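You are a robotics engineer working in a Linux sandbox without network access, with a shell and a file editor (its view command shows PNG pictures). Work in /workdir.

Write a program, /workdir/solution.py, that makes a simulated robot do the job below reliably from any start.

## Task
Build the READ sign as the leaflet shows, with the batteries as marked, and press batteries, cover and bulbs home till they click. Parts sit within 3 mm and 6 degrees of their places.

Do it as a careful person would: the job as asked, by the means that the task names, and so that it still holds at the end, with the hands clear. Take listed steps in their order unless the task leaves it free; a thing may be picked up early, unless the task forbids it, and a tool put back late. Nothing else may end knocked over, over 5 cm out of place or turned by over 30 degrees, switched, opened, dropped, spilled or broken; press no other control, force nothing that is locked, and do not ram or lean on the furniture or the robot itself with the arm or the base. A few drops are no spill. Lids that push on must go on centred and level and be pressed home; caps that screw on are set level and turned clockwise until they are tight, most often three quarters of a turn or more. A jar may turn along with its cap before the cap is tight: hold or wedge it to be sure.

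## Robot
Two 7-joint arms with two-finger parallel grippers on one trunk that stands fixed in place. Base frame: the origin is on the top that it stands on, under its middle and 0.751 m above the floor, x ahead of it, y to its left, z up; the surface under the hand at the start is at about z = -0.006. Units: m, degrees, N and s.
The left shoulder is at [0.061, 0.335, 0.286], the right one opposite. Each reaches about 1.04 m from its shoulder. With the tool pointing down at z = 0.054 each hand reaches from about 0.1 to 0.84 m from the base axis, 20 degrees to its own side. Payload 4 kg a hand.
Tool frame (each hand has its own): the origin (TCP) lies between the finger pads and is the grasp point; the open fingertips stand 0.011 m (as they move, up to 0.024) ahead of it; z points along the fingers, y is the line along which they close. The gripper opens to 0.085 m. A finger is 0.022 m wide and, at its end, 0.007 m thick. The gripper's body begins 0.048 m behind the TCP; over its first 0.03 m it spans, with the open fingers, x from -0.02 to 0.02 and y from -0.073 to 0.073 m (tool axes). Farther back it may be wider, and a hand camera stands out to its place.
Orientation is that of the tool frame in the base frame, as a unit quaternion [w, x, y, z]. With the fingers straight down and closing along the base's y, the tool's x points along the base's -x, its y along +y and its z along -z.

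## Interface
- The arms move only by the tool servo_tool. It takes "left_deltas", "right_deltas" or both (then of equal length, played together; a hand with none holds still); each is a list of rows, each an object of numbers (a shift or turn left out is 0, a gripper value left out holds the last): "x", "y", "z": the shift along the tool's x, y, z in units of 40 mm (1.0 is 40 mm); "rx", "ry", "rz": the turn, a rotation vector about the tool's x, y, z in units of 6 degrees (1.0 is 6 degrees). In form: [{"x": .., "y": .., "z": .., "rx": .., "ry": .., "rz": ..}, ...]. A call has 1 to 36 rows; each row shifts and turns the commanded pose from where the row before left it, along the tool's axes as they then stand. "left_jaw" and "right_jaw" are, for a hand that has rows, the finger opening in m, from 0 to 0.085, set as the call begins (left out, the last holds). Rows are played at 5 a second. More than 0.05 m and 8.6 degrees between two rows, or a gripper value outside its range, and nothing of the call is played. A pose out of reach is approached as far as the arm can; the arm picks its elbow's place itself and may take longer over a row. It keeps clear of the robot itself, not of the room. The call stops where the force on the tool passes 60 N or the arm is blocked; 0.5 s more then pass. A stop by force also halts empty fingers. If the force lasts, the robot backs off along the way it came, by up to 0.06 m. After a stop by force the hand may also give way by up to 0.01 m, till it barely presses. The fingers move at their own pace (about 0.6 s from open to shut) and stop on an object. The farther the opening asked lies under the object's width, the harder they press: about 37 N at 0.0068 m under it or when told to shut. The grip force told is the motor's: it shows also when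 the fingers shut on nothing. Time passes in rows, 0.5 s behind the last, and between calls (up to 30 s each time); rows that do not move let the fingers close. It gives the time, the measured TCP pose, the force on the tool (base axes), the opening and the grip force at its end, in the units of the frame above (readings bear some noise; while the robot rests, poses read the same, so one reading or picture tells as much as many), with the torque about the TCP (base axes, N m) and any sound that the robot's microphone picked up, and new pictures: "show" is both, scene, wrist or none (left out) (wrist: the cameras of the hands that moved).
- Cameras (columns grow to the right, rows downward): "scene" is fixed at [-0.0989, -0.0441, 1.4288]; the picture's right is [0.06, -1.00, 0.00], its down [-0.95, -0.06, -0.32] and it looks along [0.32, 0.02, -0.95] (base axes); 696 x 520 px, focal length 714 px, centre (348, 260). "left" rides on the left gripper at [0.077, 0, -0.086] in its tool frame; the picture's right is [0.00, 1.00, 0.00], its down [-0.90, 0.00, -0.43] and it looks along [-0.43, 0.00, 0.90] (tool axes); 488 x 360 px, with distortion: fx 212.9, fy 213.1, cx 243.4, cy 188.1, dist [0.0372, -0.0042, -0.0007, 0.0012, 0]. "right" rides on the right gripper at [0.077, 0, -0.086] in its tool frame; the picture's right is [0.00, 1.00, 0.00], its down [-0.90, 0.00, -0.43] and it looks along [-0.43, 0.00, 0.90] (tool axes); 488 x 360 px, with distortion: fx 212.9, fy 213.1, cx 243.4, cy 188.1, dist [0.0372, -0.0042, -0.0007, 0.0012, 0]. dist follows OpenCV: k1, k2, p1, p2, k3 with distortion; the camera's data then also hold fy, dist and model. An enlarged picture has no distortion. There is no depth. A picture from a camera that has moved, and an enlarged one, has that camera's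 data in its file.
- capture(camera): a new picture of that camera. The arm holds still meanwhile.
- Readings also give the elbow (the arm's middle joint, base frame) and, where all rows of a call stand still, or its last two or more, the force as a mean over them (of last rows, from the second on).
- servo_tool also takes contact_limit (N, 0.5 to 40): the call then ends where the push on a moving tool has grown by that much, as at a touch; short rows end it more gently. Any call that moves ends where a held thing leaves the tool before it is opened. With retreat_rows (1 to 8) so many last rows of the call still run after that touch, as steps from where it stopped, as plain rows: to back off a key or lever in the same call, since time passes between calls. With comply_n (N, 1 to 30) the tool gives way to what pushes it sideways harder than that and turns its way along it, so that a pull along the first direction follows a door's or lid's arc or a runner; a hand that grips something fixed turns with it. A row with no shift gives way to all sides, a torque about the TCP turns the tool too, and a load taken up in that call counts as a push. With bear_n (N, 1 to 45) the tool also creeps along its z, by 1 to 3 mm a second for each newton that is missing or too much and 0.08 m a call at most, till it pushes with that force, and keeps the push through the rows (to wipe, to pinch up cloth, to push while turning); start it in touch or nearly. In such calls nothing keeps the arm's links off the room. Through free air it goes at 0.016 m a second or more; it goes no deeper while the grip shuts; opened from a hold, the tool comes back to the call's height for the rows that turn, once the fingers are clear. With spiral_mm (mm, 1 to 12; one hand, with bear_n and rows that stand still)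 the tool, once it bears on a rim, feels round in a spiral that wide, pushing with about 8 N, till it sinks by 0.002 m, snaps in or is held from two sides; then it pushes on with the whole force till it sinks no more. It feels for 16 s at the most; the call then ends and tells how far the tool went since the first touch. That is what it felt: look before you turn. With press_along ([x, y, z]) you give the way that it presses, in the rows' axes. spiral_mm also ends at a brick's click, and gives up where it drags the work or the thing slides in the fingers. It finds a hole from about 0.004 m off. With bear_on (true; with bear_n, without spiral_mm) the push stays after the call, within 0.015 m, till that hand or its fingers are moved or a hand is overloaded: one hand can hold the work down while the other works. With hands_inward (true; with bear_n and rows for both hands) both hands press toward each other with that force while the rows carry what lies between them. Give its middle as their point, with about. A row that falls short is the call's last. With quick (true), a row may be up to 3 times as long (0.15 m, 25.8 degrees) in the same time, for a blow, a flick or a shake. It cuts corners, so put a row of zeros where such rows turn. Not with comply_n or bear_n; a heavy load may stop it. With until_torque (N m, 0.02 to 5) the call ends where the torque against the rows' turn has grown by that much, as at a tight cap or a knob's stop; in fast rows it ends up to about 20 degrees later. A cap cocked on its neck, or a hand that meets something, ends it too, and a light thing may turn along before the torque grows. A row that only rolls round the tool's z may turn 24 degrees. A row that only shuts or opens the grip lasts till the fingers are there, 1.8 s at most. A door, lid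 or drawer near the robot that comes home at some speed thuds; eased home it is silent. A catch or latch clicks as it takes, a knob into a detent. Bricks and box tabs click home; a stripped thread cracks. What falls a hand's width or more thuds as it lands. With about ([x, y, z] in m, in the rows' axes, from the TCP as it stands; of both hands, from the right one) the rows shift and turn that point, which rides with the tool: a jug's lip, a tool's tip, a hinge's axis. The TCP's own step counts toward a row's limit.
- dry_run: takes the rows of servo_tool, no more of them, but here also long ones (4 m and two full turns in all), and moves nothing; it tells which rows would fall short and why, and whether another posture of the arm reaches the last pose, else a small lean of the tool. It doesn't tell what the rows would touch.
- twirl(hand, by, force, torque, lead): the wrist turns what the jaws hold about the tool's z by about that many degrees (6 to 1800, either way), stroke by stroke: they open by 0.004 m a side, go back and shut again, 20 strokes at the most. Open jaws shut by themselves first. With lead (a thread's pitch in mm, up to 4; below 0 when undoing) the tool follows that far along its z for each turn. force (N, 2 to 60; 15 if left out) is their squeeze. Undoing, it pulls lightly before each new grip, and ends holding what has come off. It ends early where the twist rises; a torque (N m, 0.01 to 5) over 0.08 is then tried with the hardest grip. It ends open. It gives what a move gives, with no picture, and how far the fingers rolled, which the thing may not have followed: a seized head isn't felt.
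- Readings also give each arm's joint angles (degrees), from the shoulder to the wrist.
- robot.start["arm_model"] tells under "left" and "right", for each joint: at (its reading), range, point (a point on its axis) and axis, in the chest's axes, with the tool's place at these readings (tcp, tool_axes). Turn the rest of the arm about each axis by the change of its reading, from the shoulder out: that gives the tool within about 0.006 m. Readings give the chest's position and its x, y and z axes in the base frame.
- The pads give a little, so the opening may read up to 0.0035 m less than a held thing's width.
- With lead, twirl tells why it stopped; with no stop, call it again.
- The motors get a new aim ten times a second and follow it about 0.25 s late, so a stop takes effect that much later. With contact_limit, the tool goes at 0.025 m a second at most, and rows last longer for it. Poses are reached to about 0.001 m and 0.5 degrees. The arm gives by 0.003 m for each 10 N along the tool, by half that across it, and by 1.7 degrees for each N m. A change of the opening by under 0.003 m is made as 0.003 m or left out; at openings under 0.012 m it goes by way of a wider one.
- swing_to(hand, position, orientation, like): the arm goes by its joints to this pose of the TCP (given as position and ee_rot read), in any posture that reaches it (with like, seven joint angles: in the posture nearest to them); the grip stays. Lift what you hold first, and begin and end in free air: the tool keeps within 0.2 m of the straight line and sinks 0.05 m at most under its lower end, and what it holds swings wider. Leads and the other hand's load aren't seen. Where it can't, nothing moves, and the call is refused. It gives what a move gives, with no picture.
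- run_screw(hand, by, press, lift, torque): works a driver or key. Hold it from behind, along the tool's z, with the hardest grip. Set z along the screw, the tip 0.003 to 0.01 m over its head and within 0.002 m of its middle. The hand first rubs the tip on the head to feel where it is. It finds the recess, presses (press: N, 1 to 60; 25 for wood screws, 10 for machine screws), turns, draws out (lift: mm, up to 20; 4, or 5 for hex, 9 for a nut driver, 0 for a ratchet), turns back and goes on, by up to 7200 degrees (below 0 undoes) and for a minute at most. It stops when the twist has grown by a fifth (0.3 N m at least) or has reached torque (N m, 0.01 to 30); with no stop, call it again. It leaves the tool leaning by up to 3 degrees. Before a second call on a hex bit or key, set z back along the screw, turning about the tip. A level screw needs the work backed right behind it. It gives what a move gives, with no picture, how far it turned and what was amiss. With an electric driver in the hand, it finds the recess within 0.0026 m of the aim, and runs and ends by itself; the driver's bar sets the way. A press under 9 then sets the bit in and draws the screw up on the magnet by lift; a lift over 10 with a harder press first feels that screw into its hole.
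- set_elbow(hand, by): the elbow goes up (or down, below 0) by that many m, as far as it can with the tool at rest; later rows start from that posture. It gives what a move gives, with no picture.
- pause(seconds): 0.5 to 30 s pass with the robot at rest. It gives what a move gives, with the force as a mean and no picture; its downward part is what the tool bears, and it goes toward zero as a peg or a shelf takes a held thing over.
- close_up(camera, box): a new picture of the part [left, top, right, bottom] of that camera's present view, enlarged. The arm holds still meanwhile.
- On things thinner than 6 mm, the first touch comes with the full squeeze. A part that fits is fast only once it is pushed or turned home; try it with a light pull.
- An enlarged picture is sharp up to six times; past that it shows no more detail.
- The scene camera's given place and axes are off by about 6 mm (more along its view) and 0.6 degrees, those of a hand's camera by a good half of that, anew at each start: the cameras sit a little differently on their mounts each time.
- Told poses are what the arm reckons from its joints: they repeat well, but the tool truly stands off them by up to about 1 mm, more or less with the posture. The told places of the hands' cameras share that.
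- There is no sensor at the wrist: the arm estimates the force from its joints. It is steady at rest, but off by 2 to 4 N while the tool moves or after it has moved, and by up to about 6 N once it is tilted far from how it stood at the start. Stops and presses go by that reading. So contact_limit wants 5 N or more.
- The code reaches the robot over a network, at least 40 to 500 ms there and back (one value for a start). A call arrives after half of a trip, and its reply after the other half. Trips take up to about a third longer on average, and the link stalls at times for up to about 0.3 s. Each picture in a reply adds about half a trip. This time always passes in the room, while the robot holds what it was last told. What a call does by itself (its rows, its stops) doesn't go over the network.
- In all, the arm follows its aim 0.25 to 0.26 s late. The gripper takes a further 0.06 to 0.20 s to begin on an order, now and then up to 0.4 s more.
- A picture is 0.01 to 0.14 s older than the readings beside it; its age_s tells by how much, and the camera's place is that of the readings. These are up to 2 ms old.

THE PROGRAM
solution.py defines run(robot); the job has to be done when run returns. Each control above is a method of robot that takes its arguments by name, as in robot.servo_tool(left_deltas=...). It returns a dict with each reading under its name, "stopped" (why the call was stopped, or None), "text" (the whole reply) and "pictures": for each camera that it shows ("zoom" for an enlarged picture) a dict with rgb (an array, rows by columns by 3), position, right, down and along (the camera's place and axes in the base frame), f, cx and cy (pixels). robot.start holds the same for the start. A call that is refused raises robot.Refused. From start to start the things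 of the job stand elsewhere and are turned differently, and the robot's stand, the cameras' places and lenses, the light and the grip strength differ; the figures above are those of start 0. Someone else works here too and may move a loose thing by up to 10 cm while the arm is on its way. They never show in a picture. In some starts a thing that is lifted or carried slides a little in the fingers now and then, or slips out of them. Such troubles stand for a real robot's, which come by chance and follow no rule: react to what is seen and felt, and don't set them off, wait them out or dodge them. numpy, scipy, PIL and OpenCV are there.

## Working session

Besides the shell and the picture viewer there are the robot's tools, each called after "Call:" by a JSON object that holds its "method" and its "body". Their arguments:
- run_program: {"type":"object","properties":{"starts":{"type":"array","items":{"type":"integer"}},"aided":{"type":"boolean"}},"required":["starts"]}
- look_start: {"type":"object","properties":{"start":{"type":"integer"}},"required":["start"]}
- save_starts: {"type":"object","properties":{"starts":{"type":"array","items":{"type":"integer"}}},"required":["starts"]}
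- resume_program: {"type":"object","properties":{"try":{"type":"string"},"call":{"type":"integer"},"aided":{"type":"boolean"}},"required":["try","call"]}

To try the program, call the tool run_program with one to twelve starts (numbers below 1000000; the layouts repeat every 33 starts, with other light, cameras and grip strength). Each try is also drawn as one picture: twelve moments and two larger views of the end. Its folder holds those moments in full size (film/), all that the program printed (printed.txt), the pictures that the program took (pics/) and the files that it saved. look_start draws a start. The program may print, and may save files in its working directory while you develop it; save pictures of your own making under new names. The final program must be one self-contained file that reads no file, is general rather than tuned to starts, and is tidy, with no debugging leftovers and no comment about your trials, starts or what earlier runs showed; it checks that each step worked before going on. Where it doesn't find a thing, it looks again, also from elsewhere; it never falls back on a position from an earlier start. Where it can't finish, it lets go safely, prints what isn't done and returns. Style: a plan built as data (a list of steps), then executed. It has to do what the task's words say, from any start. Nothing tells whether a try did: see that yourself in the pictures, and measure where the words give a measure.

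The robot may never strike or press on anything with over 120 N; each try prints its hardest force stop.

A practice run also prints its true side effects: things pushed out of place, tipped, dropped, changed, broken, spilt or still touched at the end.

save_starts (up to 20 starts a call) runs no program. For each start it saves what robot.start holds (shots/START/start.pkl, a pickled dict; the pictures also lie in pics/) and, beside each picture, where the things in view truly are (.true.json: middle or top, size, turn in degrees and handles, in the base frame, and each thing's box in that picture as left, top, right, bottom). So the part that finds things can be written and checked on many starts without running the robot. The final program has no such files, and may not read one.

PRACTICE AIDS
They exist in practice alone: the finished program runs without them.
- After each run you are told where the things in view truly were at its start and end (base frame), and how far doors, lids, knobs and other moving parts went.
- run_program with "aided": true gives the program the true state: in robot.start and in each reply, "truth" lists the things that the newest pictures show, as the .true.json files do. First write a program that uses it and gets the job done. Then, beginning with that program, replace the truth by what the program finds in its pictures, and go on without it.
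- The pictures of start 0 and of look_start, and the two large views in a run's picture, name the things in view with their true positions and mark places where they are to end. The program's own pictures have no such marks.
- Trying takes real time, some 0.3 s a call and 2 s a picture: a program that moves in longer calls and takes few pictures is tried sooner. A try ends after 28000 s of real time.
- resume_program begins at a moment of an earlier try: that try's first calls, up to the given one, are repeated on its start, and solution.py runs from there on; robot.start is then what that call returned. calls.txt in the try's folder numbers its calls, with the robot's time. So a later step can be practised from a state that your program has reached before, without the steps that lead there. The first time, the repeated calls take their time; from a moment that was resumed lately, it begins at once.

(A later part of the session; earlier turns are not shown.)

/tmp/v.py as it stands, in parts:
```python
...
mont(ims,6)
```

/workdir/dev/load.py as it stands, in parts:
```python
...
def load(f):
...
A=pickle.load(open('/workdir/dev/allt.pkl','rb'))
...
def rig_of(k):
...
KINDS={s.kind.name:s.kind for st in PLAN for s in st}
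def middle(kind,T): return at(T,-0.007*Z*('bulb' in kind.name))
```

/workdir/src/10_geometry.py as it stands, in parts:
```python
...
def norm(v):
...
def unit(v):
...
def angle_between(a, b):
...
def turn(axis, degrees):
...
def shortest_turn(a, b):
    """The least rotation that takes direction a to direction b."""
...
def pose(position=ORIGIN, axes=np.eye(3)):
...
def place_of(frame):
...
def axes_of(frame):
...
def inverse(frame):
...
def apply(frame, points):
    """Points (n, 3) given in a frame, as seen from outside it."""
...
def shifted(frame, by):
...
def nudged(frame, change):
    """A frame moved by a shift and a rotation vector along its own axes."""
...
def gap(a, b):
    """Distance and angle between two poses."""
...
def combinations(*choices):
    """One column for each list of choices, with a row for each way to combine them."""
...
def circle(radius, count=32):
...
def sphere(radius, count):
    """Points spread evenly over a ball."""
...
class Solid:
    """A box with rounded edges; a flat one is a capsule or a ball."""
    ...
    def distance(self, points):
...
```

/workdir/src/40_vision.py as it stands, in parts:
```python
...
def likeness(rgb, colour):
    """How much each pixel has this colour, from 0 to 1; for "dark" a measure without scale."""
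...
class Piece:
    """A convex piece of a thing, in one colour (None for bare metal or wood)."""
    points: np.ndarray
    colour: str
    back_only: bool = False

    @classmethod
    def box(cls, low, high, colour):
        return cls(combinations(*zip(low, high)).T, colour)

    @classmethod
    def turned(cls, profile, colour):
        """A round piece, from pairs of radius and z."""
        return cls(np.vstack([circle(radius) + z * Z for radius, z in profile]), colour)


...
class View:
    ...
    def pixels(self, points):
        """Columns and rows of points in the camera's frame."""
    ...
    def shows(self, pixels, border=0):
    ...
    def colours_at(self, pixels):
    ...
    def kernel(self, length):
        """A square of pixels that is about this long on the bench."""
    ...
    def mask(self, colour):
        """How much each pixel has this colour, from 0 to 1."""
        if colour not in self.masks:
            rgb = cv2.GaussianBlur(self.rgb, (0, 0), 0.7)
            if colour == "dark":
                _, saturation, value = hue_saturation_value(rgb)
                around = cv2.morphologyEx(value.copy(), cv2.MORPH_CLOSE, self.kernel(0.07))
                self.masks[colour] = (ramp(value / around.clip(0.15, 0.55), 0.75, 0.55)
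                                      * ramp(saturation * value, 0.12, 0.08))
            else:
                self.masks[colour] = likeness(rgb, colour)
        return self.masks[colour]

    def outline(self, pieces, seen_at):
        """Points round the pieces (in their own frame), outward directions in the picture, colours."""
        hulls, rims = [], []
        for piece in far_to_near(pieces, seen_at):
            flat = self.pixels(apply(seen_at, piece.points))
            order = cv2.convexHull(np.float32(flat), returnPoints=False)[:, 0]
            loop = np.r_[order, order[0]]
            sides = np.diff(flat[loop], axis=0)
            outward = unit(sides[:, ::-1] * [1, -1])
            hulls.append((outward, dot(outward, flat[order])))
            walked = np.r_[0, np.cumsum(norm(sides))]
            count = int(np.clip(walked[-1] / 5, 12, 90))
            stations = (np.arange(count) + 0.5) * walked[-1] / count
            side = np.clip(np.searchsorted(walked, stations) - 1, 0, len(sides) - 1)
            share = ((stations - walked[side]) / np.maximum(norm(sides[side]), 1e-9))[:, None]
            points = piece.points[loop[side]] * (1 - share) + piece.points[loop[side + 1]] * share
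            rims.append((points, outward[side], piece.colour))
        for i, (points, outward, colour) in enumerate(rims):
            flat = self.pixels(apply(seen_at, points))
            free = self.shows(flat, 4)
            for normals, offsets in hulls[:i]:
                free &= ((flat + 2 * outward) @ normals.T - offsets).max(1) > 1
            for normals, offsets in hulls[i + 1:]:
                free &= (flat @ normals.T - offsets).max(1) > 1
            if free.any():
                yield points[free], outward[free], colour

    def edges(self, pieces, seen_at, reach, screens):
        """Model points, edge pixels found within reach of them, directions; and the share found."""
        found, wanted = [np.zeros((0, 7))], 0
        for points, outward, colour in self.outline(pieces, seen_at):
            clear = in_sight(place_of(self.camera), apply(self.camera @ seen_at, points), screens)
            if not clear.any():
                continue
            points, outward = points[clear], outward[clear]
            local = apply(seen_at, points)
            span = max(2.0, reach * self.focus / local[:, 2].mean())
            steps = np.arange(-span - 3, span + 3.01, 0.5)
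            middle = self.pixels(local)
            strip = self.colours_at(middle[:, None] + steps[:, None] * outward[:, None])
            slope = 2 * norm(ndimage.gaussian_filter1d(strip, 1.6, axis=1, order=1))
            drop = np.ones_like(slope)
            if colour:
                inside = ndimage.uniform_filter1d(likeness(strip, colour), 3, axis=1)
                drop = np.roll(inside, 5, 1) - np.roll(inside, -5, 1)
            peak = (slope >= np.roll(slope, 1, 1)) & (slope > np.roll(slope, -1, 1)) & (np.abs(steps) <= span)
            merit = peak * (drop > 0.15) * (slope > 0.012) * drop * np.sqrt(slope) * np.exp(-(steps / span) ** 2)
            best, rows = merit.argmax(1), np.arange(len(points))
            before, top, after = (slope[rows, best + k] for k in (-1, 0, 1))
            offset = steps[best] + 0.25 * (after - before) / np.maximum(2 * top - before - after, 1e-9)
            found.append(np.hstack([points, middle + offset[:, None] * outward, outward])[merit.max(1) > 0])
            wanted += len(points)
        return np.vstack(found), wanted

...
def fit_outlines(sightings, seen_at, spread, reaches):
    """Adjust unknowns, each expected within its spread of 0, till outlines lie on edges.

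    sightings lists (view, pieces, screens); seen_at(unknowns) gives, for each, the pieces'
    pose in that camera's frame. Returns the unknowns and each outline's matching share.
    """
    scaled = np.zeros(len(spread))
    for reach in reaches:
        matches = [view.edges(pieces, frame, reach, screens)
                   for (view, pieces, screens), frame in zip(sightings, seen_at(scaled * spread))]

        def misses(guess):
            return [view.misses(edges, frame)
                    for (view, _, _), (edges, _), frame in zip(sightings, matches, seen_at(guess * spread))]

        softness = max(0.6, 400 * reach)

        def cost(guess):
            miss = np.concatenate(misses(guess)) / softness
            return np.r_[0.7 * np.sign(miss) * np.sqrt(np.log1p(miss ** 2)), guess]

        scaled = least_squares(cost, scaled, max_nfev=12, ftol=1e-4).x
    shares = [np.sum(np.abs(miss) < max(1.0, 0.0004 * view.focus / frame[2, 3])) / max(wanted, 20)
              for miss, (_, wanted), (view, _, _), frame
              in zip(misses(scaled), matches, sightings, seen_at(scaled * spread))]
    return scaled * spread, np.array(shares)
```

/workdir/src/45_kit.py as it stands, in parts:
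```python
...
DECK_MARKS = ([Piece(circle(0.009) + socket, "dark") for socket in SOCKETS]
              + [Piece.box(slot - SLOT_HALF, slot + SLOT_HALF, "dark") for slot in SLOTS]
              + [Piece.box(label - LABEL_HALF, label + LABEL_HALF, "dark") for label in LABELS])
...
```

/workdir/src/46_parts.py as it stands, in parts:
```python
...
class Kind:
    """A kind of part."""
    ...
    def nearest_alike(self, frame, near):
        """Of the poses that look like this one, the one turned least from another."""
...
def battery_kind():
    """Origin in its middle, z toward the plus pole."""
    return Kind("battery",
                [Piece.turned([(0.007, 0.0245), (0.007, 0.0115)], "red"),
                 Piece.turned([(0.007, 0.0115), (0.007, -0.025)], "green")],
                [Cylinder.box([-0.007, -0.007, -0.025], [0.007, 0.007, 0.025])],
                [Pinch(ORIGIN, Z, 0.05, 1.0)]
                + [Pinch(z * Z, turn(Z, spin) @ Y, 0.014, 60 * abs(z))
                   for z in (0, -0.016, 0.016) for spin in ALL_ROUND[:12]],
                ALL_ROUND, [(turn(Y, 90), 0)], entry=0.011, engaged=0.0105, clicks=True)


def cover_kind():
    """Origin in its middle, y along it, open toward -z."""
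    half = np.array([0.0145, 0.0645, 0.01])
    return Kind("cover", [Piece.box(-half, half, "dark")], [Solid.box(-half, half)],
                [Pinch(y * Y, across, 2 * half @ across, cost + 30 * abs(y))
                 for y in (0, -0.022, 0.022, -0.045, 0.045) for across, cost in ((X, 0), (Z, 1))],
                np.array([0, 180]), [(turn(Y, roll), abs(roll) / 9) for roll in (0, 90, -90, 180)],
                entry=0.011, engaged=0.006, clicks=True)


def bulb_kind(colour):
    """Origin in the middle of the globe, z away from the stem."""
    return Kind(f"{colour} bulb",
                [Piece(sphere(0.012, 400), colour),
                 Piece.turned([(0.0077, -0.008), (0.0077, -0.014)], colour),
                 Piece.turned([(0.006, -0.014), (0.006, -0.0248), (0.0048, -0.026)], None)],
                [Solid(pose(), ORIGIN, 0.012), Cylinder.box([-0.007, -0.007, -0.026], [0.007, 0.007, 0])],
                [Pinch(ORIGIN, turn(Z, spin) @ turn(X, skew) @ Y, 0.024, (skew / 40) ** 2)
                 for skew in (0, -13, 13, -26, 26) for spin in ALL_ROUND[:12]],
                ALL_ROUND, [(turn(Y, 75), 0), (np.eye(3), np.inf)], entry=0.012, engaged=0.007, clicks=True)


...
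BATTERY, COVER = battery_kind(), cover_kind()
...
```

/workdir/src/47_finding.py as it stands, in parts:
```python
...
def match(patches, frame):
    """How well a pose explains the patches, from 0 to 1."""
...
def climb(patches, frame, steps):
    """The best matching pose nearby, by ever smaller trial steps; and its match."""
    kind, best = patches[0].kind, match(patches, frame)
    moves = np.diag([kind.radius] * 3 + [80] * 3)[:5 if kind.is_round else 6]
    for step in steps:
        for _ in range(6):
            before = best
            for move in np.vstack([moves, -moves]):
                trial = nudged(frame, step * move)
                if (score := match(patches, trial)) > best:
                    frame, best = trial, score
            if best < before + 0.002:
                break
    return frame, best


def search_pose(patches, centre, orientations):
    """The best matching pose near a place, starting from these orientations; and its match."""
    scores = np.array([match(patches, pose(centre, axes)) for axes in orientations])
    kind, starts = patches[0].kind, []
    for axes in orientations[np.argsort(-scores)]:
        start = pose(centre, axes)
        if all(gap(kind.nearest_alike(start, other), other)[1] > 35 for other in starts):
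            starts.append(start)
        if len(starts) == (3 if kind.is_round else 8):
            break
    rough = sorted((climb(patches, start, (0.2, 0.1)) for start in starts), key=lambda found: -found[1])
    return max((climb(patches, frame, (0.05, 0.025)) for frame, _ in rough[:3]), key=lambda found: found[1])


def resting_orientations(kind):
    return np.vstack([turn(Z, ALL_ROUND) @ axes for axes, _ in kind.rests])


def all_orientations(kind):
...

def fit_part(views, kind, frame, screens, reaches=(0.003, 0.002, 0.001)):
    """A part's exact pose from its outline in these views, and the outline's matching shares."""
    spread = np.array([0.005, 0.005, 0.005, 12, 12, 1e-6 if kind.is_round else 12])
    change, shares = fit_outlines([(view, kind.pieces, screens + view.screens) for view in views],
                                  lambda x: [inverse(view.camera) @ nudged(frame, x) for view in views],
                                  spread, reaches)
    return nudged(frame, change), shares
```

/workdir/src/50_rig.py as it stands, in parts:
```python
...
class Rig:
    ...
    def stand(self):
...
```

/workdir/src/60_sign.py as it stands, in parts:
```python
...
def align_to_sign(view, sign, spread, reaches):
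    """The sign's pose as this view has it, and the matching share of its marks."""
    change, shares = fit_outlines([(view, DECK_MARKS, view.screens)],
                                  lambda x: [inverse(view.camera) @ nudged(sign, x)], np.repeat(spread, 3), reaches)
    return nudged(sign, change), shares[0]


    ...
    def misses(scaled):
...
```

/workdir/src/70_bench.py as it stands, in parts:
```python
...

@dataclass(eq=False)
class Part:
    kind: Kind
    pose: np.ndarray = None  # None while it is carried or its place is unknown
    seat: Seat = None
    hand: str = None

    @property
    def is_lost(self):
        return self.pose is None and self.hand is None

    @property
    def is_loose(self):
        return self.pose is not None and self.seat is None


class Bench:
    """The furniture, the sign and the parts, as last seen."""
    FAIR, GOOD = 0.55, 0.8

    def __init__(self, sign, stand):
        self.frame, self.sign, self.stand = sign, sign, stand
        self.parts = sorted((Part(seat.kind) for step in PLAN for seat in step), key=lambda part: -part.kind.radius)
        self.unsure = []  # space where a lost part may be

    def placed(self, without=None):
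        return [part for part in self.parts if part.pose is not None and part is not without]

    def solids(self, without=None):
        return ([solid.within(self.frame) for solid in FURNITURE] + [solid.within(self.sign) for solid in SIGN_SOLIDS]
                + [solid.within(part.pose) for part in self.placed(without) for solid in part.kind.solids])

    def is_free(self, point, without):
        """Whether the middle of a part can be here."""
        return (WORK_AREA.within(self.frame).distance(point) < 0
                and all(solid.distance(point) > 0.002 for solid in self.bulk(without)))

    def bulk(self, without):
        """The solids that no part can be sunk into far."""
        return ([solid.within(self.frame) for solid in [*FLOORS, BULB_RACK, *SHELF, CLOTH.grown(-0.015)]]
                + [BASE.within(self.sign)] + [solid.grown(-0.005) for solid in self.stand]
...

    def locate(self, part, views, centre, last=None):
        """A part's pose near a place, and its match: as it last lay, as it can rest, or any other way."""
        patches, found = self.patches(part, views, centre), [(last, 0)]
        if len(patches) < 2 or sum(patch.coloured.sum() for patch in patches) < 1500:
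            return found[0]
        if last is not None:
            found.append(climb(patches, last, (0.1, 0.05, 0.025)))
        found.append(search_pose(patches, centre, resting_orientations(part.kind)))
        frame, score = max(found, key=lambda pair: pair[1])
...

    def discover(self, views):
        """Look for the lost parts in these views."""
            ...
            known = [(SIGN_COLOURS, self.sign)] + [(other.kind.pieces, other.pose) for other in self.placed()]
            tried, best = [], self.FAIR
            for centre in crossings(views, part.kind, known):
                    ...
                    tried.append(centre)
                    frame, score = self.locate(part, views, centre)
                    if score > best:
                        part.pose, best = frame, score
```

View /tmp/a.png

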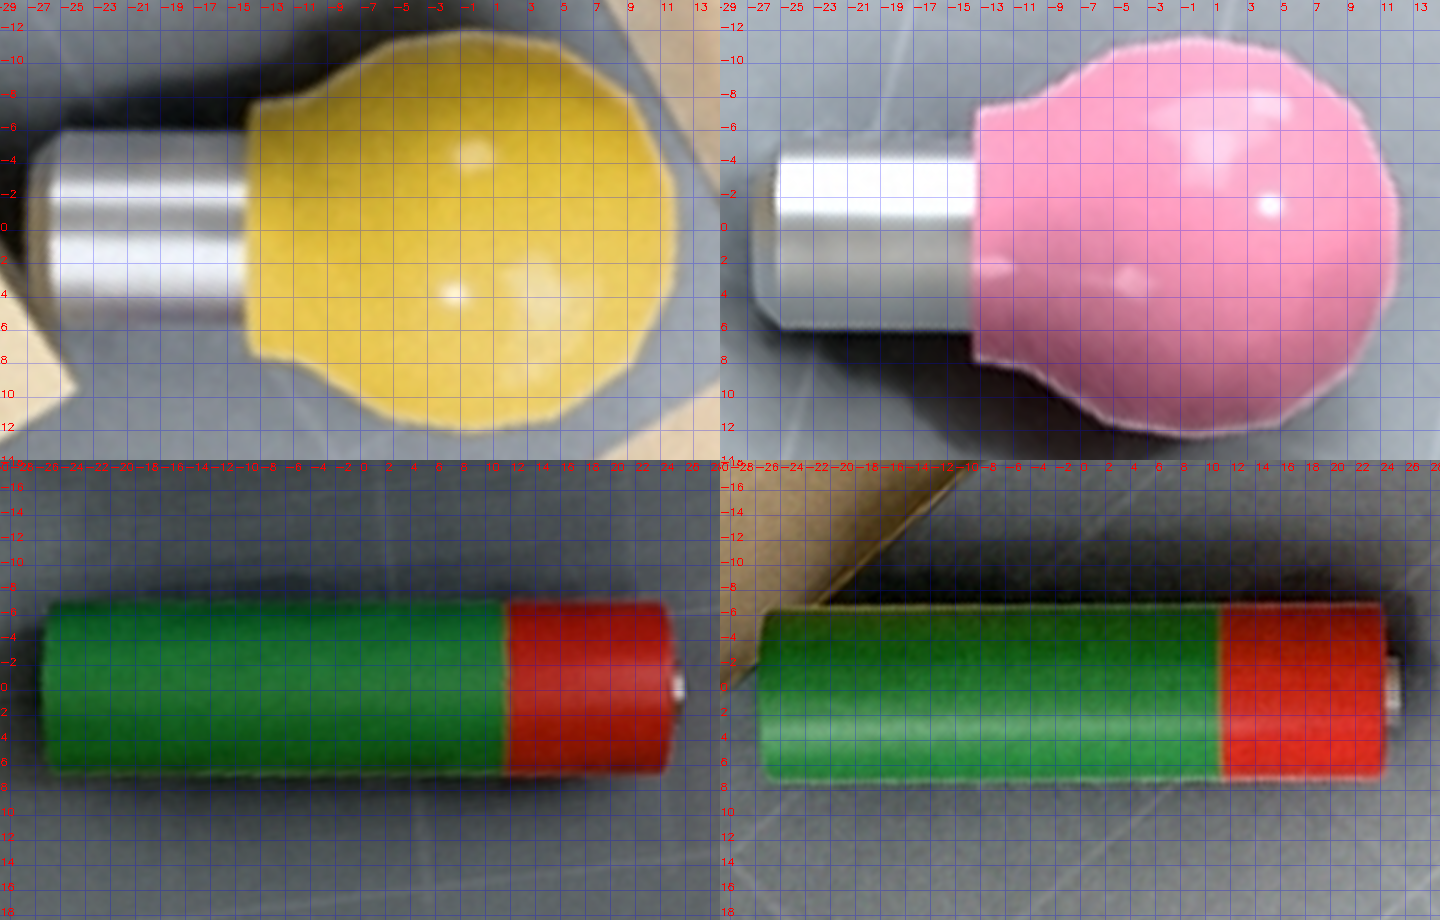

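```bash
cd /workdir && python3 - <<'E'
s=open('src/46_parts.py').read()
s=s.replace('''[Piece.turned([(0.007, 0.0245), (0.007, 0.0115)], "red"),
                 Piece.turned([(0.007, 0.0115), (0.007, -0.025)], "green")]''','''[Piece.turned([(7, 24.2), (7, 11.2)], "red"), Piece.turned([(7, 11.2), (7, -25)], "green")]''')
s=s.replace('''[Piece(sphere(0.012, 400), colour),
                 Piece.turned([(0.0077, -0.008), (0.0077, -0.014)], colour),
                 Piece.turned([(0.006, -0.014), (0.006, -0.0248), (0.0048, -0.026)], None)]''','''[Piece.turned([(0, 12.1), (3.5, 11.8), (8, 9.5), (11.2, 5), (12, 0), (11.2, -5), (8, -10)], colour),
                 Piece.turned([(8, -10), (7.5, -13)], colour),
                 Piece.turned([(6, -13), (6, -24.5), (4.4, -26)], None)]''')
s=s.replace('''    return Kind("cover", [Piece.box(-half, half, "dark")], [Solid.box(-half, half)],''','''    inside = half - [0.003, 0.003, 0]

    def crease(size, a, b, faces):
        return Crease(size * (a + b - np.cross(a, b)), size * (a + b + np.cross(a, b)), faces)

    creases = ([crease(half, a, b, (a, b)) for a, b in itertools.combinations([X, Y, Z, -X, -Y, -Z], 2) if a @ b == 0]
               + [crease(inside, -Z, side, (-Z,)) for side in (X, Y, -X, -Y)])
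    return Kind("cover", [replace(Piece.box(-half, half, "dark"), creases=creases)], [Solid.box(-half, half)],''')
open('src/46_parts.py','w').write(s)

s=open('src/40_vision.py').read()
s=s.replace('''@dataclass
class Piece:''','''@dataclass
class Crease:
    """A sharp edge that shows within an outline while the camera sees all of these faces."""
    start: np.ndarray
    end: np.ndarray
    faces: tuple


@dataclass
class Piece:''')
s=s.replace("    back_only: bool = False\n","    back_only: bool = False\n    creases: list = field(default_factory=list)\n")
s=s.replace('''pairs of radius and z."""
        return cls(np.vstack([circle(radius) + z * Z for radius, z in profile]), colour)''','''pairs of radius and z in mm."""
        return cls(np.vstack([circle(radius) + z * Z for radius, z in profile]) / 1000, colour)''')
s=s.replace("self.masks[colour] = likeness(rgb, colour)","self.masks[colour] = cv2.morphologyEx(likeness(rgb, colour), cv2.MORPH_CLOSE, self.kernel(0.005))")
s=s.replace("0.75, 0.55)","0.88, 0.6)")
s=s.replace('''                yield points[free], outward[free], colour
''','''                yield points[free], outward[free], colour
        eye = place_of(inverse(seen_at))
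        for crease in (crease for piece in pieces for crease in piece.creases):
            if all(angle_between(eye - crease.start, face) < 82 for face in crease.faces):
                run = np.diff(self.pixels(apply(seen_at, np.array([crease.start, crease.end]))), axis=0)
                points = np.linspace(crease.start, crease.end, int(np.clip(norm(run[0]) / 8, 4, 36)))[1:-1]
                points = points[self.shows(self.pixels(apply(seen_at, points)), 4)]
                yield points, unit(run[:, ::-1] * [1, -1]).repeat(len(points), 0), None
''')
s=s.replace('''            strip = self.colours_at(middle[:, None] + steps[:, None] * outward[:, None])
''','''            line = middle[:, None] + steps[:, None] * outward[:, None]
            strip = np.mean([self.colours_at(line + aside * outward[:, None, ::-1] * [1, -1])
                             for aside in (-1.5, 0, 1.5)], 0)
''')
s=s.replace('''pose in that camera's frame. Returns the unknowns and each outline's matching share.''','''pose in that camera's frame. Returns the unknowns and, for each outline, the numbers of
    its points that lie on an edge and that should.''')
a=s.index("    shares = [np.sum")
s=s[:a]+'''    hits = [np.sum(np.abs(miss) < max(1.0, 0.0004 * view.focus / frame[2, 3]))
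            for miss, (view, _, _), frame in zip(misses(scaled), sightings, seen_at(scaled * spread))]
    return scaled * spread, np.array(hits), np.array([wanted for _, wanted in matches])


'''
open('src/40_vision.py','w').write(s)

s=open('src/60_sign.py').read()
s=s.replace('''    change, shares = fit_outlines([(view, DECK_MARKS, view.screens)],
                                  lambda x: [inverse(view.camera) @ nudged(sign, x)], np.repeat(spread, 3), reaches)
    return nudged(sign, change), shares[0]''','''    change, hits, wanted = fit_outlines(
        [(view, DECK_MARKS, view.screens)],
        lambda x: [inverse(view.camera) @ nudged(sign, x)], np.repeat(spread, 3), reaches)
    return nudged(sign, change), hits[0] / max(wanted[0], 20)''')
open('src/60_sign.py','w').write(s)

s=open('src/47_finding.py').read()
a=s.index("def search_pose"); b=s.index("def resting_or")
s=s[:a]+'''def distinct(kind, found, count, angle):
    """The best of a list of (pose, match) that are turned this far from each other."""
    chosen = []
    for frame, score in sorted(found, key=lambda pair: -pair[1]):
        if all(gap(kind.nearest_alike(frame, other), other)[1] > angle for other, _ in chosen):
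            chosen.append((frame, score))
            if len(chosen) == count:
                break
    return chosen


def search_poses(patches, centre, orientations):
    """Well matching poses near a place, starting from these orientations; each with its match."""
    kind = patches[0].kind
    starts = distinct(kind, [(frame, match(patches, frame)) for frame in pose(centre, orientations)], 8, 35)
    rough = distinct(kind, [climb(patches, frame, (0.2, 0.1)) for frame, _ in starts], 4, 15)
    return [climb(patches, frame, (0.05, 0.025)) for frame, _ in rough]


'''+s[b:]
s=s.replace('''    for step in steps:
        for _ in range(6):
            before = best
            for move in np.vstack([moves, -moves]):
''','''    for step, tried in [(steps[-1] / 2, moves[:3])] + [(step, moves) for step in steps]:
        for _ in range(6):
            before = best
            for move in np.vstack([tried, -tried]):
''')
a=s.index("def fit_part")
s=s[:a]+'''@dataclass
class Fit:
    """A part's exact pose, with the numbers of its outline's points that lie on an edge and that should."""
    pose: np.ndarray
    hits: np.ndarray
    wanted: np.ndarray

    @property
    def share(self):
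        return self.hits.sum() / max(self.wanted.sum(), 20)

    @property
    def support(self):
        return self.hits.sum() - 0.6 * self.wanted.sum()


# How far a camera may be from its told place, along its own axes. The wide spread along
# its view keeps a slightly thick or thin outline from passing for a change of distance.
CAMERA_SPREAD = [0.0004, 0.0004, 0.003]


def part_spread(kind):
    return [0.005, 0.005, 0.005, 10, 10, 1e-6 if kind.is_round else 10]


def fit_part(views, kind, frame, screens, reaches=(0.004, 0.0025, 0.0015, 0.001)):
    """A part's pose from its outline in two or more views."""
    from_base = inverse(np.array([view.camera for view in views]))
    change, hits, wanted = fit_outlines(
        [(view, kind.pieces, screens + view.screens) for view in views],
        lambda x: shifted(from_base @ nudged(frame, x), x[6:].reshape(-1, 3)),
        np.array(part_spread(kind) + CAMERA_SPREAD * len(views)), reaches)
    return Fit(nudged(frame, change), hits, wanted)


def settled(kind, frame):
    """The poses near this one in which a part can rest on a level floor."""
    rests = [shortest_turn(axes_of(frame) @ axes[2], Z) @ axes_of(frame) for axes, _ in kind.rests]
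    return [] if kind.is_round else pose(place_of(frame), np.array(rests))


'''
open('src/47_finding.py','w').write(s)

s=open('src/70_bench.py').read()
a=s.index("    def locate("); b=s.index("    def discover")
s=s[:a]+'''    def candidates(self, part, views, centre):
        """Poses of a part near a place, with their matches: as it last lay, as it can rest, or any other way."""
        kind, patches = part.kind, self.patches(part, views, centre)
        if len(patches) < 2 or sum(patch.coloured.sum() for patch in patches) < 1500:
            return []
        found = search_poses(patches, centre, resting_orientations(kind))
        if part.pose is not None:
            found.append(climb(patches, part.pose, (0.1, 0.05, 0.025)))
        frame, score = max(found, key=lambda pair: pair[1])
        if score > 0.4 and (score < self.GOOD or kind.is_round):
            found += search_poses(patches, place_of(frame), all_orientations(kind))
        return distinct(kind, [(frame, score) for frame, score in found
                               if score > self.FAIR and self.is_free(place_of(frame), part)], 4, 15)

    def measure(self, part, views):
        """Take a part's exact pose from close views of where it last was; it is lost if they don't show it."""
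        found = self.candidates(part, views, place_of(part.pose))
        starts = [frame for frame, score in found if score > found[0][1] - 0.08]
        if part.kind is COVER:  # its silhouette hardly tells which way up it is
            starts = [frame @ pose(axes=turn(Y, roll)) for frame in [*starts[:1], part.pose]
                      for roll in range(0, 360, 30)]
        fits = [fit_part(views, part.kind, frame, self.solids(part)) for frame in starts]
        best = max(fits, key=lambda fit: fit.support, default=None)
        self.FITS = fits
        part.pose = best.pose if best and best.share > 0.55 else None

'''+s[b:]
s=s.replace('''                    frame, score = self.locate(part, views, centre)
                    if score > best:
                        part.pose, best = frame, score
''','''                    for frame, score in self.candidates(Part(part.kind), views, centre):
                        if score > best:
                            found, best = frame, score
            part.pose = found
''').replace("tried, best = [], self.FAIR","tried, found, best = [], None, 0").replace("FAIR, GOOD = 0.55, 0.8","FAIR, GOOD = 0.5, 0.85")
open('src/70_bench.py','w').write(s)
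E
cat > /tmp/t2.py <<'E'
exec(open('dev/load.py').read())
out={}
for k in map(int,sys.argv[1:]):
    D=load(f'runs/014_start{k}/data.pkl'); b=Bench(D['sign'],rig_of(k).stand()); t=time.time()
    b.parts=[Part(KINDS[n],T) for n,T,V in D['close']]; print('start',k,len(b.parts)); row=[]
    for p,(n,T,V) in zip(b.parts,D['close']):
        tr=min(A[k],key=lambda t:norm(middle(p.kind,T)-t['centre'])); t=time.time()
        b.measure(p,V); T2=p.pose
        if T2 is None: print(n,'LOST',[round(f.share,2) for f in b.FITS]); continue
        print('%-11s'%n,((middle(p.kind,T2)-tr['centre'])*1e3).round(1),'t%.1f/%d'%(angle_between(T2[:3,2],Z),tr['tilt']),' '.join('%d:%.2f:%d'%(angle_between(f.pose[:3,2],Z),f.share,f.support) for f in [next(f for f in b.FITS if f.pose is T) for T,_ in distinct(p.kind,[(f.pose,f.support) for f in b.FITS],3,8)]),'%.0fs'%(time.time()-t))
    out[k]=[p.pose for p in b.parts]
pickle.dump(out,open('/tmp/found.pkl','wb'))
E
python3 /tmp/t2.py 8 12 6 10
```

```text
start 8 15
cover       [-0.5 -0.4 -0.9] t1.6/0 1:0.63:9 6:0.59:-4 20:0.57:-10 3s
letter R    [-0.5  0.3  0.7] t90.0/0 89:0.99:65 1s
letter E    [-0.5 -1.1  0.7] t90.1/0 90:0.96:65 0s
letter A    [-1.1  0.3 -0.6] t89.7/0 89:0.91:35 1s
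letter D    [-0.5  1.3  1.2] t90.0/0 90:0.97:59 1s
pink bulb   [0.5 0.9 0.2] t74.6/75 74:0.97:63 37:0.86:30 44:0.60:0 1s
pink bulb   [ 13.4 -81.8   2.4] t70.4/53 70:0.90:48 50:0.76:24 30:0.74:18 1s
yellow bulb [0.3 0.  0.4] t52.1/53 52:0.95:54 62:0.66:8 99:0.52:-13 1s
yellow bulb [-0.   0.5  0.6] t74.4/75 74:0.92:53 17:0.69:10 71:0.34:-44 1s
teal bulb   [ 0.1  0.  -2.8] t76.0/75 75:0.92:48 63:0.81:29 14:0.70:11 1s
teal bulb   [ 0.2 -0.4 -0.7] t73.0/75 73:0.90:41 30:0.76:16 15:0.71:11 1s
purple bulb [-0.2 -0.2 -0.6] t74.5/75 74:0.96:40 47:0.89:31 20:0.80:22 1s
purple bulb [-0.2  0.1 -1.9] t74.6/75 74:0.93:53 25:0.72:14 91:0.67:11 1s
battery     [ 0.1  0.2 -2.3] t89.6/11 89:0.95:51 1s
battery     [-0.   0.6 -0.9] t90.0/0 89:0.96:65 1s
start 12 15
cover       [ 1.1 -0.1 -3.5] t12.7/14 12:0.90:80 87:0.72:43 4:0.67:22 3s
letter R    [-0.2  0.5  0.2] t89.8/0 89:0.96:69 1s
letter E    [-0.4 -0.2  0.4] t90.1/0 90:0.98:71 1s
letter A    [-0.7  0.1 -0.2] t89.7/0 89:0.86:34 1s
letter D    [0.  0.7 0.8] t90.2/0 90:0.96:53 1s
pink bulb   [-0.9 -0.6  0.6] t73.4/75 73:0.87:45 15:0.73:15 41:0.66:7 1s
pink bulb   [-0.5 -0.9  0.3] t73.5/75 73:0.89:50 15:0.75:17 53:0.59:-2 1s
yellow bulb [-0.5 -0.1  0.4] t74.5/75 74:0.98:61 14:0.79:22 44:0.62:3 1s
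yellow bulb [ 0.1 -0.2 -0.4] t72.7/75 72:0.94:56 40:0.82:26 6:0.77:20 1s
teal bulb   [ 0.2 -1.4 -2.3] t75.2/75 75:0.94:52 57:0.85:32 10:0.72:14 1s
teal bulb   [-1.  -0.7 -1.3] t72.1/71 72:0.86:41 43:0.81:26 19:0.76:18 1s
purple bulb [-0.2 -1.2  0.7] t75.3/75 75:0.86:40 9:0.73:15 109:0.53:-12 1s
purple bulb [-0.4 -1.1 -0.8] t74.2/75 74:0.86:43 28:0.76:19 9:0.73:16 1s
battery     [ 0.3 -0.7 -1.8] t89.4/11 89:0.80:40 1s
battery     [ 0.2 -0.5 -1.3] t90.3/4 90:0.92:65 1s
start 6 15
cover       [ 0.  -0.3 -0.6] t1.8/0 1:0.69:22 8:0.66:19 39:0.60:1 3s
letter R    [-0.1  0.4  0.3] t89.9/0 89:0.97:58 90:0.49:-21 1s
letter E    [ 0.2 -1.   0.3] t90.0/0 89:0.97:64 1s
letter A    [ 0.5  0.2 -1.4] t89.8/0 89:0.94:41 1s
letter D    [ 0.5  1.  -0. ] t90.0/0 90:0.94:58 1s
pink bulb   [ 0.4 -0.6 -0.3] t73.9/75 73:0.80:33 54:0.83:29 21:0.61:1 1s
pink bulb   [-0.5  0.5 -0.3] t74.1/75 74:0.95:61 25:0.84:28 37:0.71:12 1s
yellow bulb [-0.7 -0.8 -2.4] t5.1/0 5:0.94:40 86:0.63:5 94:0.58:-2 1s
yellow bulb [-0.1  0.2 -0.1] t73.4/75 73:0.99:53 36:0.87:27 27:0.64:3 1s
teal bulb   [ 0.7  0.3 -1.7] t73.8/75 73:0.85:40 37:0.81:25 29:0.72:13 1s
teal bulb   [ 0.5 -0.1 -1.7] t74.7/75 74:0.89:48 10:0.75:16 72:0.44:-27 1s
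purple bulb [-0.3 -1.2 -0.6] t73.8/75 73:0.90:49 7:0.75:17 67:0.50:-15 1s
purple bulb [ 0.2 -0.3 -2.4] t60.4/75 60:0.78:22 10:0.72:13 69:0.55:-7 1s
battery     [ 0.3  0.  -1.9] t90.0/11 90:0.92:63 1s
battery     [ 0.6  0.4 -1.6] t90.0/11 89:0.94:68 1s
start 10 15
cover       [-1.5 -3.3  0.5] t10.0/0 9:0.66:19 91:0.61:2 10:0.57:-10 3s
letter R    [ 0.6 -0.3  0.8] t90.0/0 89:0.96:59 1s
letter E    [ 0.6 -2.   0.3] t90.2/0 90:0.94:58 1s
letter A    [-0.1 -0.1 -1.2] t89.7/0 89:0.91:36 1s
letter D    [ 0.3 -0.  -0.2] t90.2/0 90:0.96:56 1s
pink bulb   [ 0.5 -0.1  0.6] t73.6/75 73:0.88:47 12:0.72:13 74:0.43:-28 1s
pink bulb   [ 0.5 -0.5  0.4] t74.7/76 74:0.92:55 16:0.76:19 40:0.57:-3 1s
yellow bulb [0.2 0.2 0.3] t73.5/75 73:0.90:52 23:0.62:2 73:0.51:-15 1s
yellow bulb [ 0.7 -0.5 -0.1] t71.6/75 71:0.82:36 47:0.83:28 15:0.74:16 1s
teal bulb   [ 0.9 -0.3 -1.6] t75.8/75 75:0.83:38 15:0.68:9 60:0.35:-39 1s
teal bulb   [-0.1  0.2 -3.7] t2.5/0 2:0.87:31 100:0.53:-11 92:0.51:-16 1s
purple bulb [ 0.5 -0.5 -1.1] t74.6/75 74:0.92:51 27:0.68:10 84:0.38:-39 1s
purple bulb [ 0.5 -0.4 -1.4] t72.8/75 72:0.85:41 45:0.82:25 8:0.67:9 1s
battery     [ 1.4  0.5 -1.7] t89.6/11 89:0.89:56 1s
battery     [ 0.3 -0.8 -1.4] t90.6/11 90:0.78:25 1s
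```

```bash
cd /workdir && python3 - <<'E'
s=open('src/40_vision.py').read()
a=s.index("    scaled = np.zeros(len(spread))")
s=s[:a]+'''    count = len(spread)
    scaled = np.zeros(count + len(sightings))  # the last ones: how much blur has fattened each outline
    for reach in reaches:
        matches = [view.edges(pieces, frame, reach, screens)
                   for (view, pieces, screens), frame in zip(sightings, seen_at(scaled[:count] * spread))]

        def misses(guess):
            return [view.misses(edges, frame) + 0.3 * fat for (view, _, _), (edges, _), frame, fat
                    in zip(sightings, matches, seen_at(guess[:count] * spread), guess[count:])]

        softness = max(0.6, 500 * reach)

        def cost(guess):
            miss = np.concatenate(misses(guess)) / softness
            return np.r_[np.sign(miss) * np.sqrt(np.log1p(miss ** 2)), guess]

        scaled = least_squares(cost, scaled, max_nfev=15, ftol=1e-4).x
    hits = [np.sum(np.abs(miss) < max(1.0, 0.0004 * view.focus / frame[2, 3]))
            for miss, (view, _, _), frame in zip(misses(scaled), sightings, seen_at(scaled[:count] * spread))]
    return scaled[:count] * spread, np.array(hits), np.array([wanted for _, wanted in matches])


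'''
open('src/40_vision.py','w').write(s)
s=open('src/47_finding.py').read()
a=s.index("# How far a camera"); b=s.index("def part_spread")
s=s[:a]+"CAMERA_SPREAD = [0.0004] * 3  # how far a camera may be from its told place\n\n\n"+s[b:]
s=s[:s.index("def settled")]
open('src/47_finding.py','w').write(s)
s=open('src/70_bench.py').read()
s=s.replace('''        best = max(fits, key=lambda fit: fit.support, default=None)
''','''        fits = [fit_part(views, part.kind, frame, self.solids(part))
                for frame, _ in distinct(part.kind, [(fit.pose, fit.support) for fit in fits], 3, 3)]
        best = max(fits, key=lambda fit: fit.support, default=None)
''')
open('src/70_bench.py','w').write(s)
E
python3 /tmp/t2.py 8 12 6 10 > /tmp/o.txt; grep -E 'start|cover|batt' /tmp/o.txt; grep bulb /tmp/o.txt | cut -c1-70| paste - -; python3 /tmp/v.py 8:0 6:0 10:0 6:12 12:3
```

```text
start 8 15
cover       [-0.5  0.3 -1. ] t2.9/0 2:0.63:8 21:0.56:-11 3s
battery     [-0.2  0.2 -1.7] t89.7/11 89:0.94:68 1s
battery     [-0.5  0.5 -1.2] t91.2/0 91:0.94:62 1s
start 12 15
cover       [-0.2 -0.7 -0.3] t17.9/14 17:0.93:116 168:0.75:80 20:0.74:37 3s
battery     [ 0.  -0.4 -2.2] t89.4/11 89:0.82:44 1s
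battery     [ 0.2 -0.6 -1.7] t90.2/4 90:0.92:65 1s
start 6 15
cover       [ 0.3 -0.7 -0.7] t3.9/0 3:0.80:66 27:0.63:11 3s
battery     [-0.1 -0.1 -1.7] t90.0/11 90:0.92:64 1s
battery     [ 0.3  0.1 -1.9] t89.9/11 89:0.98:78 1s
start 10 15
cover       [ 0.1 -1.1 -0.2] t0.9/0 0:0.72:36 8:0.69:25 4s
battery     [ 1.1  0.2 -1.7] t89.9/11 89:0.91:60 1s
battery     [ 0.6 -1.1 -0.9] t90.5/11 90:1.00:79 1s
pink bulb   [0.5 0.8 0. ] t73.9/75 73:0.94:57 38:0.88:32 45:0.64:4 1s	pink bulb   [ 13.2 -81.7   2.5] t70.2/53 70:0.89:47 54:0.77:26 31:0.79
yellow bulb [ 0.2 -0.1  0.3] t52.0/53 52:0.94:52 58:0.66:9 68:0.50:-16	yellow bulb [-0.1  0.4  0.8] t74.4/75 74:0.91:52 18:0.70:11 61:0.48:-2
teal bulb   [-0.5  0.8 -0.8] t75.5/75 75:0.92:54 13:0.71:12 1s	teal bulb   [ 0.2  0.4 -0.6] t73.2/75 73:0.96:49 40:0.85:27 14:0.76:17
purple bulb [ 0.1 -0.5  0.1] t74.1/75 74:0.95:40 46:0.87:30 31:0.83:24	purple bulb [-0.2  0.2 -0.6] t73.7/75 73:0.90:50 25:0.72:15 93:0.65:8 
pink bulb   [-0.8 -0.6  0.3] t73.7/75 73:0.87:45 17:0.74:17 45:0.65:5 	pink bulb   [-0.4 -1.   0.1] t73.9/75 73:0.89:49 17:0.74:17 51:0.66:8 
yellow bulb [-0.5 -0.1  0.5] t74.6/75 74:0.99:62 10:0.77:20 47:0.66:7 	yellow bulb [ 0.2  0.  -0.1] t72.8/75 72:0.91:52 38:0.83:27 5:0.75:18 
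teal bulb   [ 0.2 -0.6 -0.8] t75.8/75 75:0.95:59 61:0.82:34 10:0.74:16	teal bulb   [-0.4 -0.2 -0.9] t72.2/71 72:0.84:40 17:0.79:22 47:0.73:19
purple bulb [ 0.2 -0.7  0.1] t75.0/75 75:0.87:43 9:0.72:15 111:0.53:-1	purple bulb [-0.5 -1.  -0.6] t74.0/75 73:0.86:43 26:0.74:15 9:0.72:14 
pink bulb   [ 0.3 -0.4  0.5] t73.7/75 73:0.86:43 23:0.68:9 1s	pink bulb   [-0.5  0.1  0.1] t74.1/75 74:0.95:61 26:0.86:31 40:0.68:8 
yellow bulb [-0.3 -0.7 -1.4] t4.8/0 4:0.95:42 80:0.61:1 90:0.57:-5 1s	yellow bulb [-0.2  0.2 -0.3] t73.3/75 73:0.98:51 41:0.90:27 33:0.66:6 
teal bulb   [ 0.6  0.8 -1.1] t73.8/75 73:0.88:46 46:0.85:29 35:0.71:12	teal bulb   [ 0.4  0.  -1.3] t74.5/75 74:0.90:49 11:0.76:18 70:0.49:-1
purple bulb [-0.2 -0.3  0.3] t73.6/75 73:0.89:49 8:0.73:14 65:0.58:-2 	purple bulb [-0.2  0.2 -0.5] t74.5/75 74:0.88:46 12:0.72:14 1s
pink bulb   [ 0.6 -0.1  0.4] t73.4/75 73:0.89:49 16:0.69:10 78:0.41:-3	pink bulb   [ 0.6 -0.1  0.5] t74.2/76 74:0.92:54 21:0.78:21 35:0.58:-1
yellow bulb [-0.1  0.1  0.2] t73.3/75 73:0.90:52 26:0.66:6 79:0.53:-11	yellow bulb [ 0.7 -0.7  0.3] t71.2/75 71:0.86:43 46:0.84:29 15:0.76:18
teal bulb   [ 0.9 -0.  -1.6] t75.8/75 75:0.86:42 13:0.65:6 53:0.45:-19	teal bulb   [ 0.7 -0.7 -1.7] t6.1/0 6:0.97:44 79:0.62:2 96:0.57:-6 1s
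purple bulb [ 0.6 -0.7 -0.8] t74.5/75 74:0.90:49 28:0.69:10 89:0.41:-3	purple bulb [ 0.3 -0.5 -0.5] t72.5/75 72:0.85:42 50:0.79:22 8:0.72:15 
```

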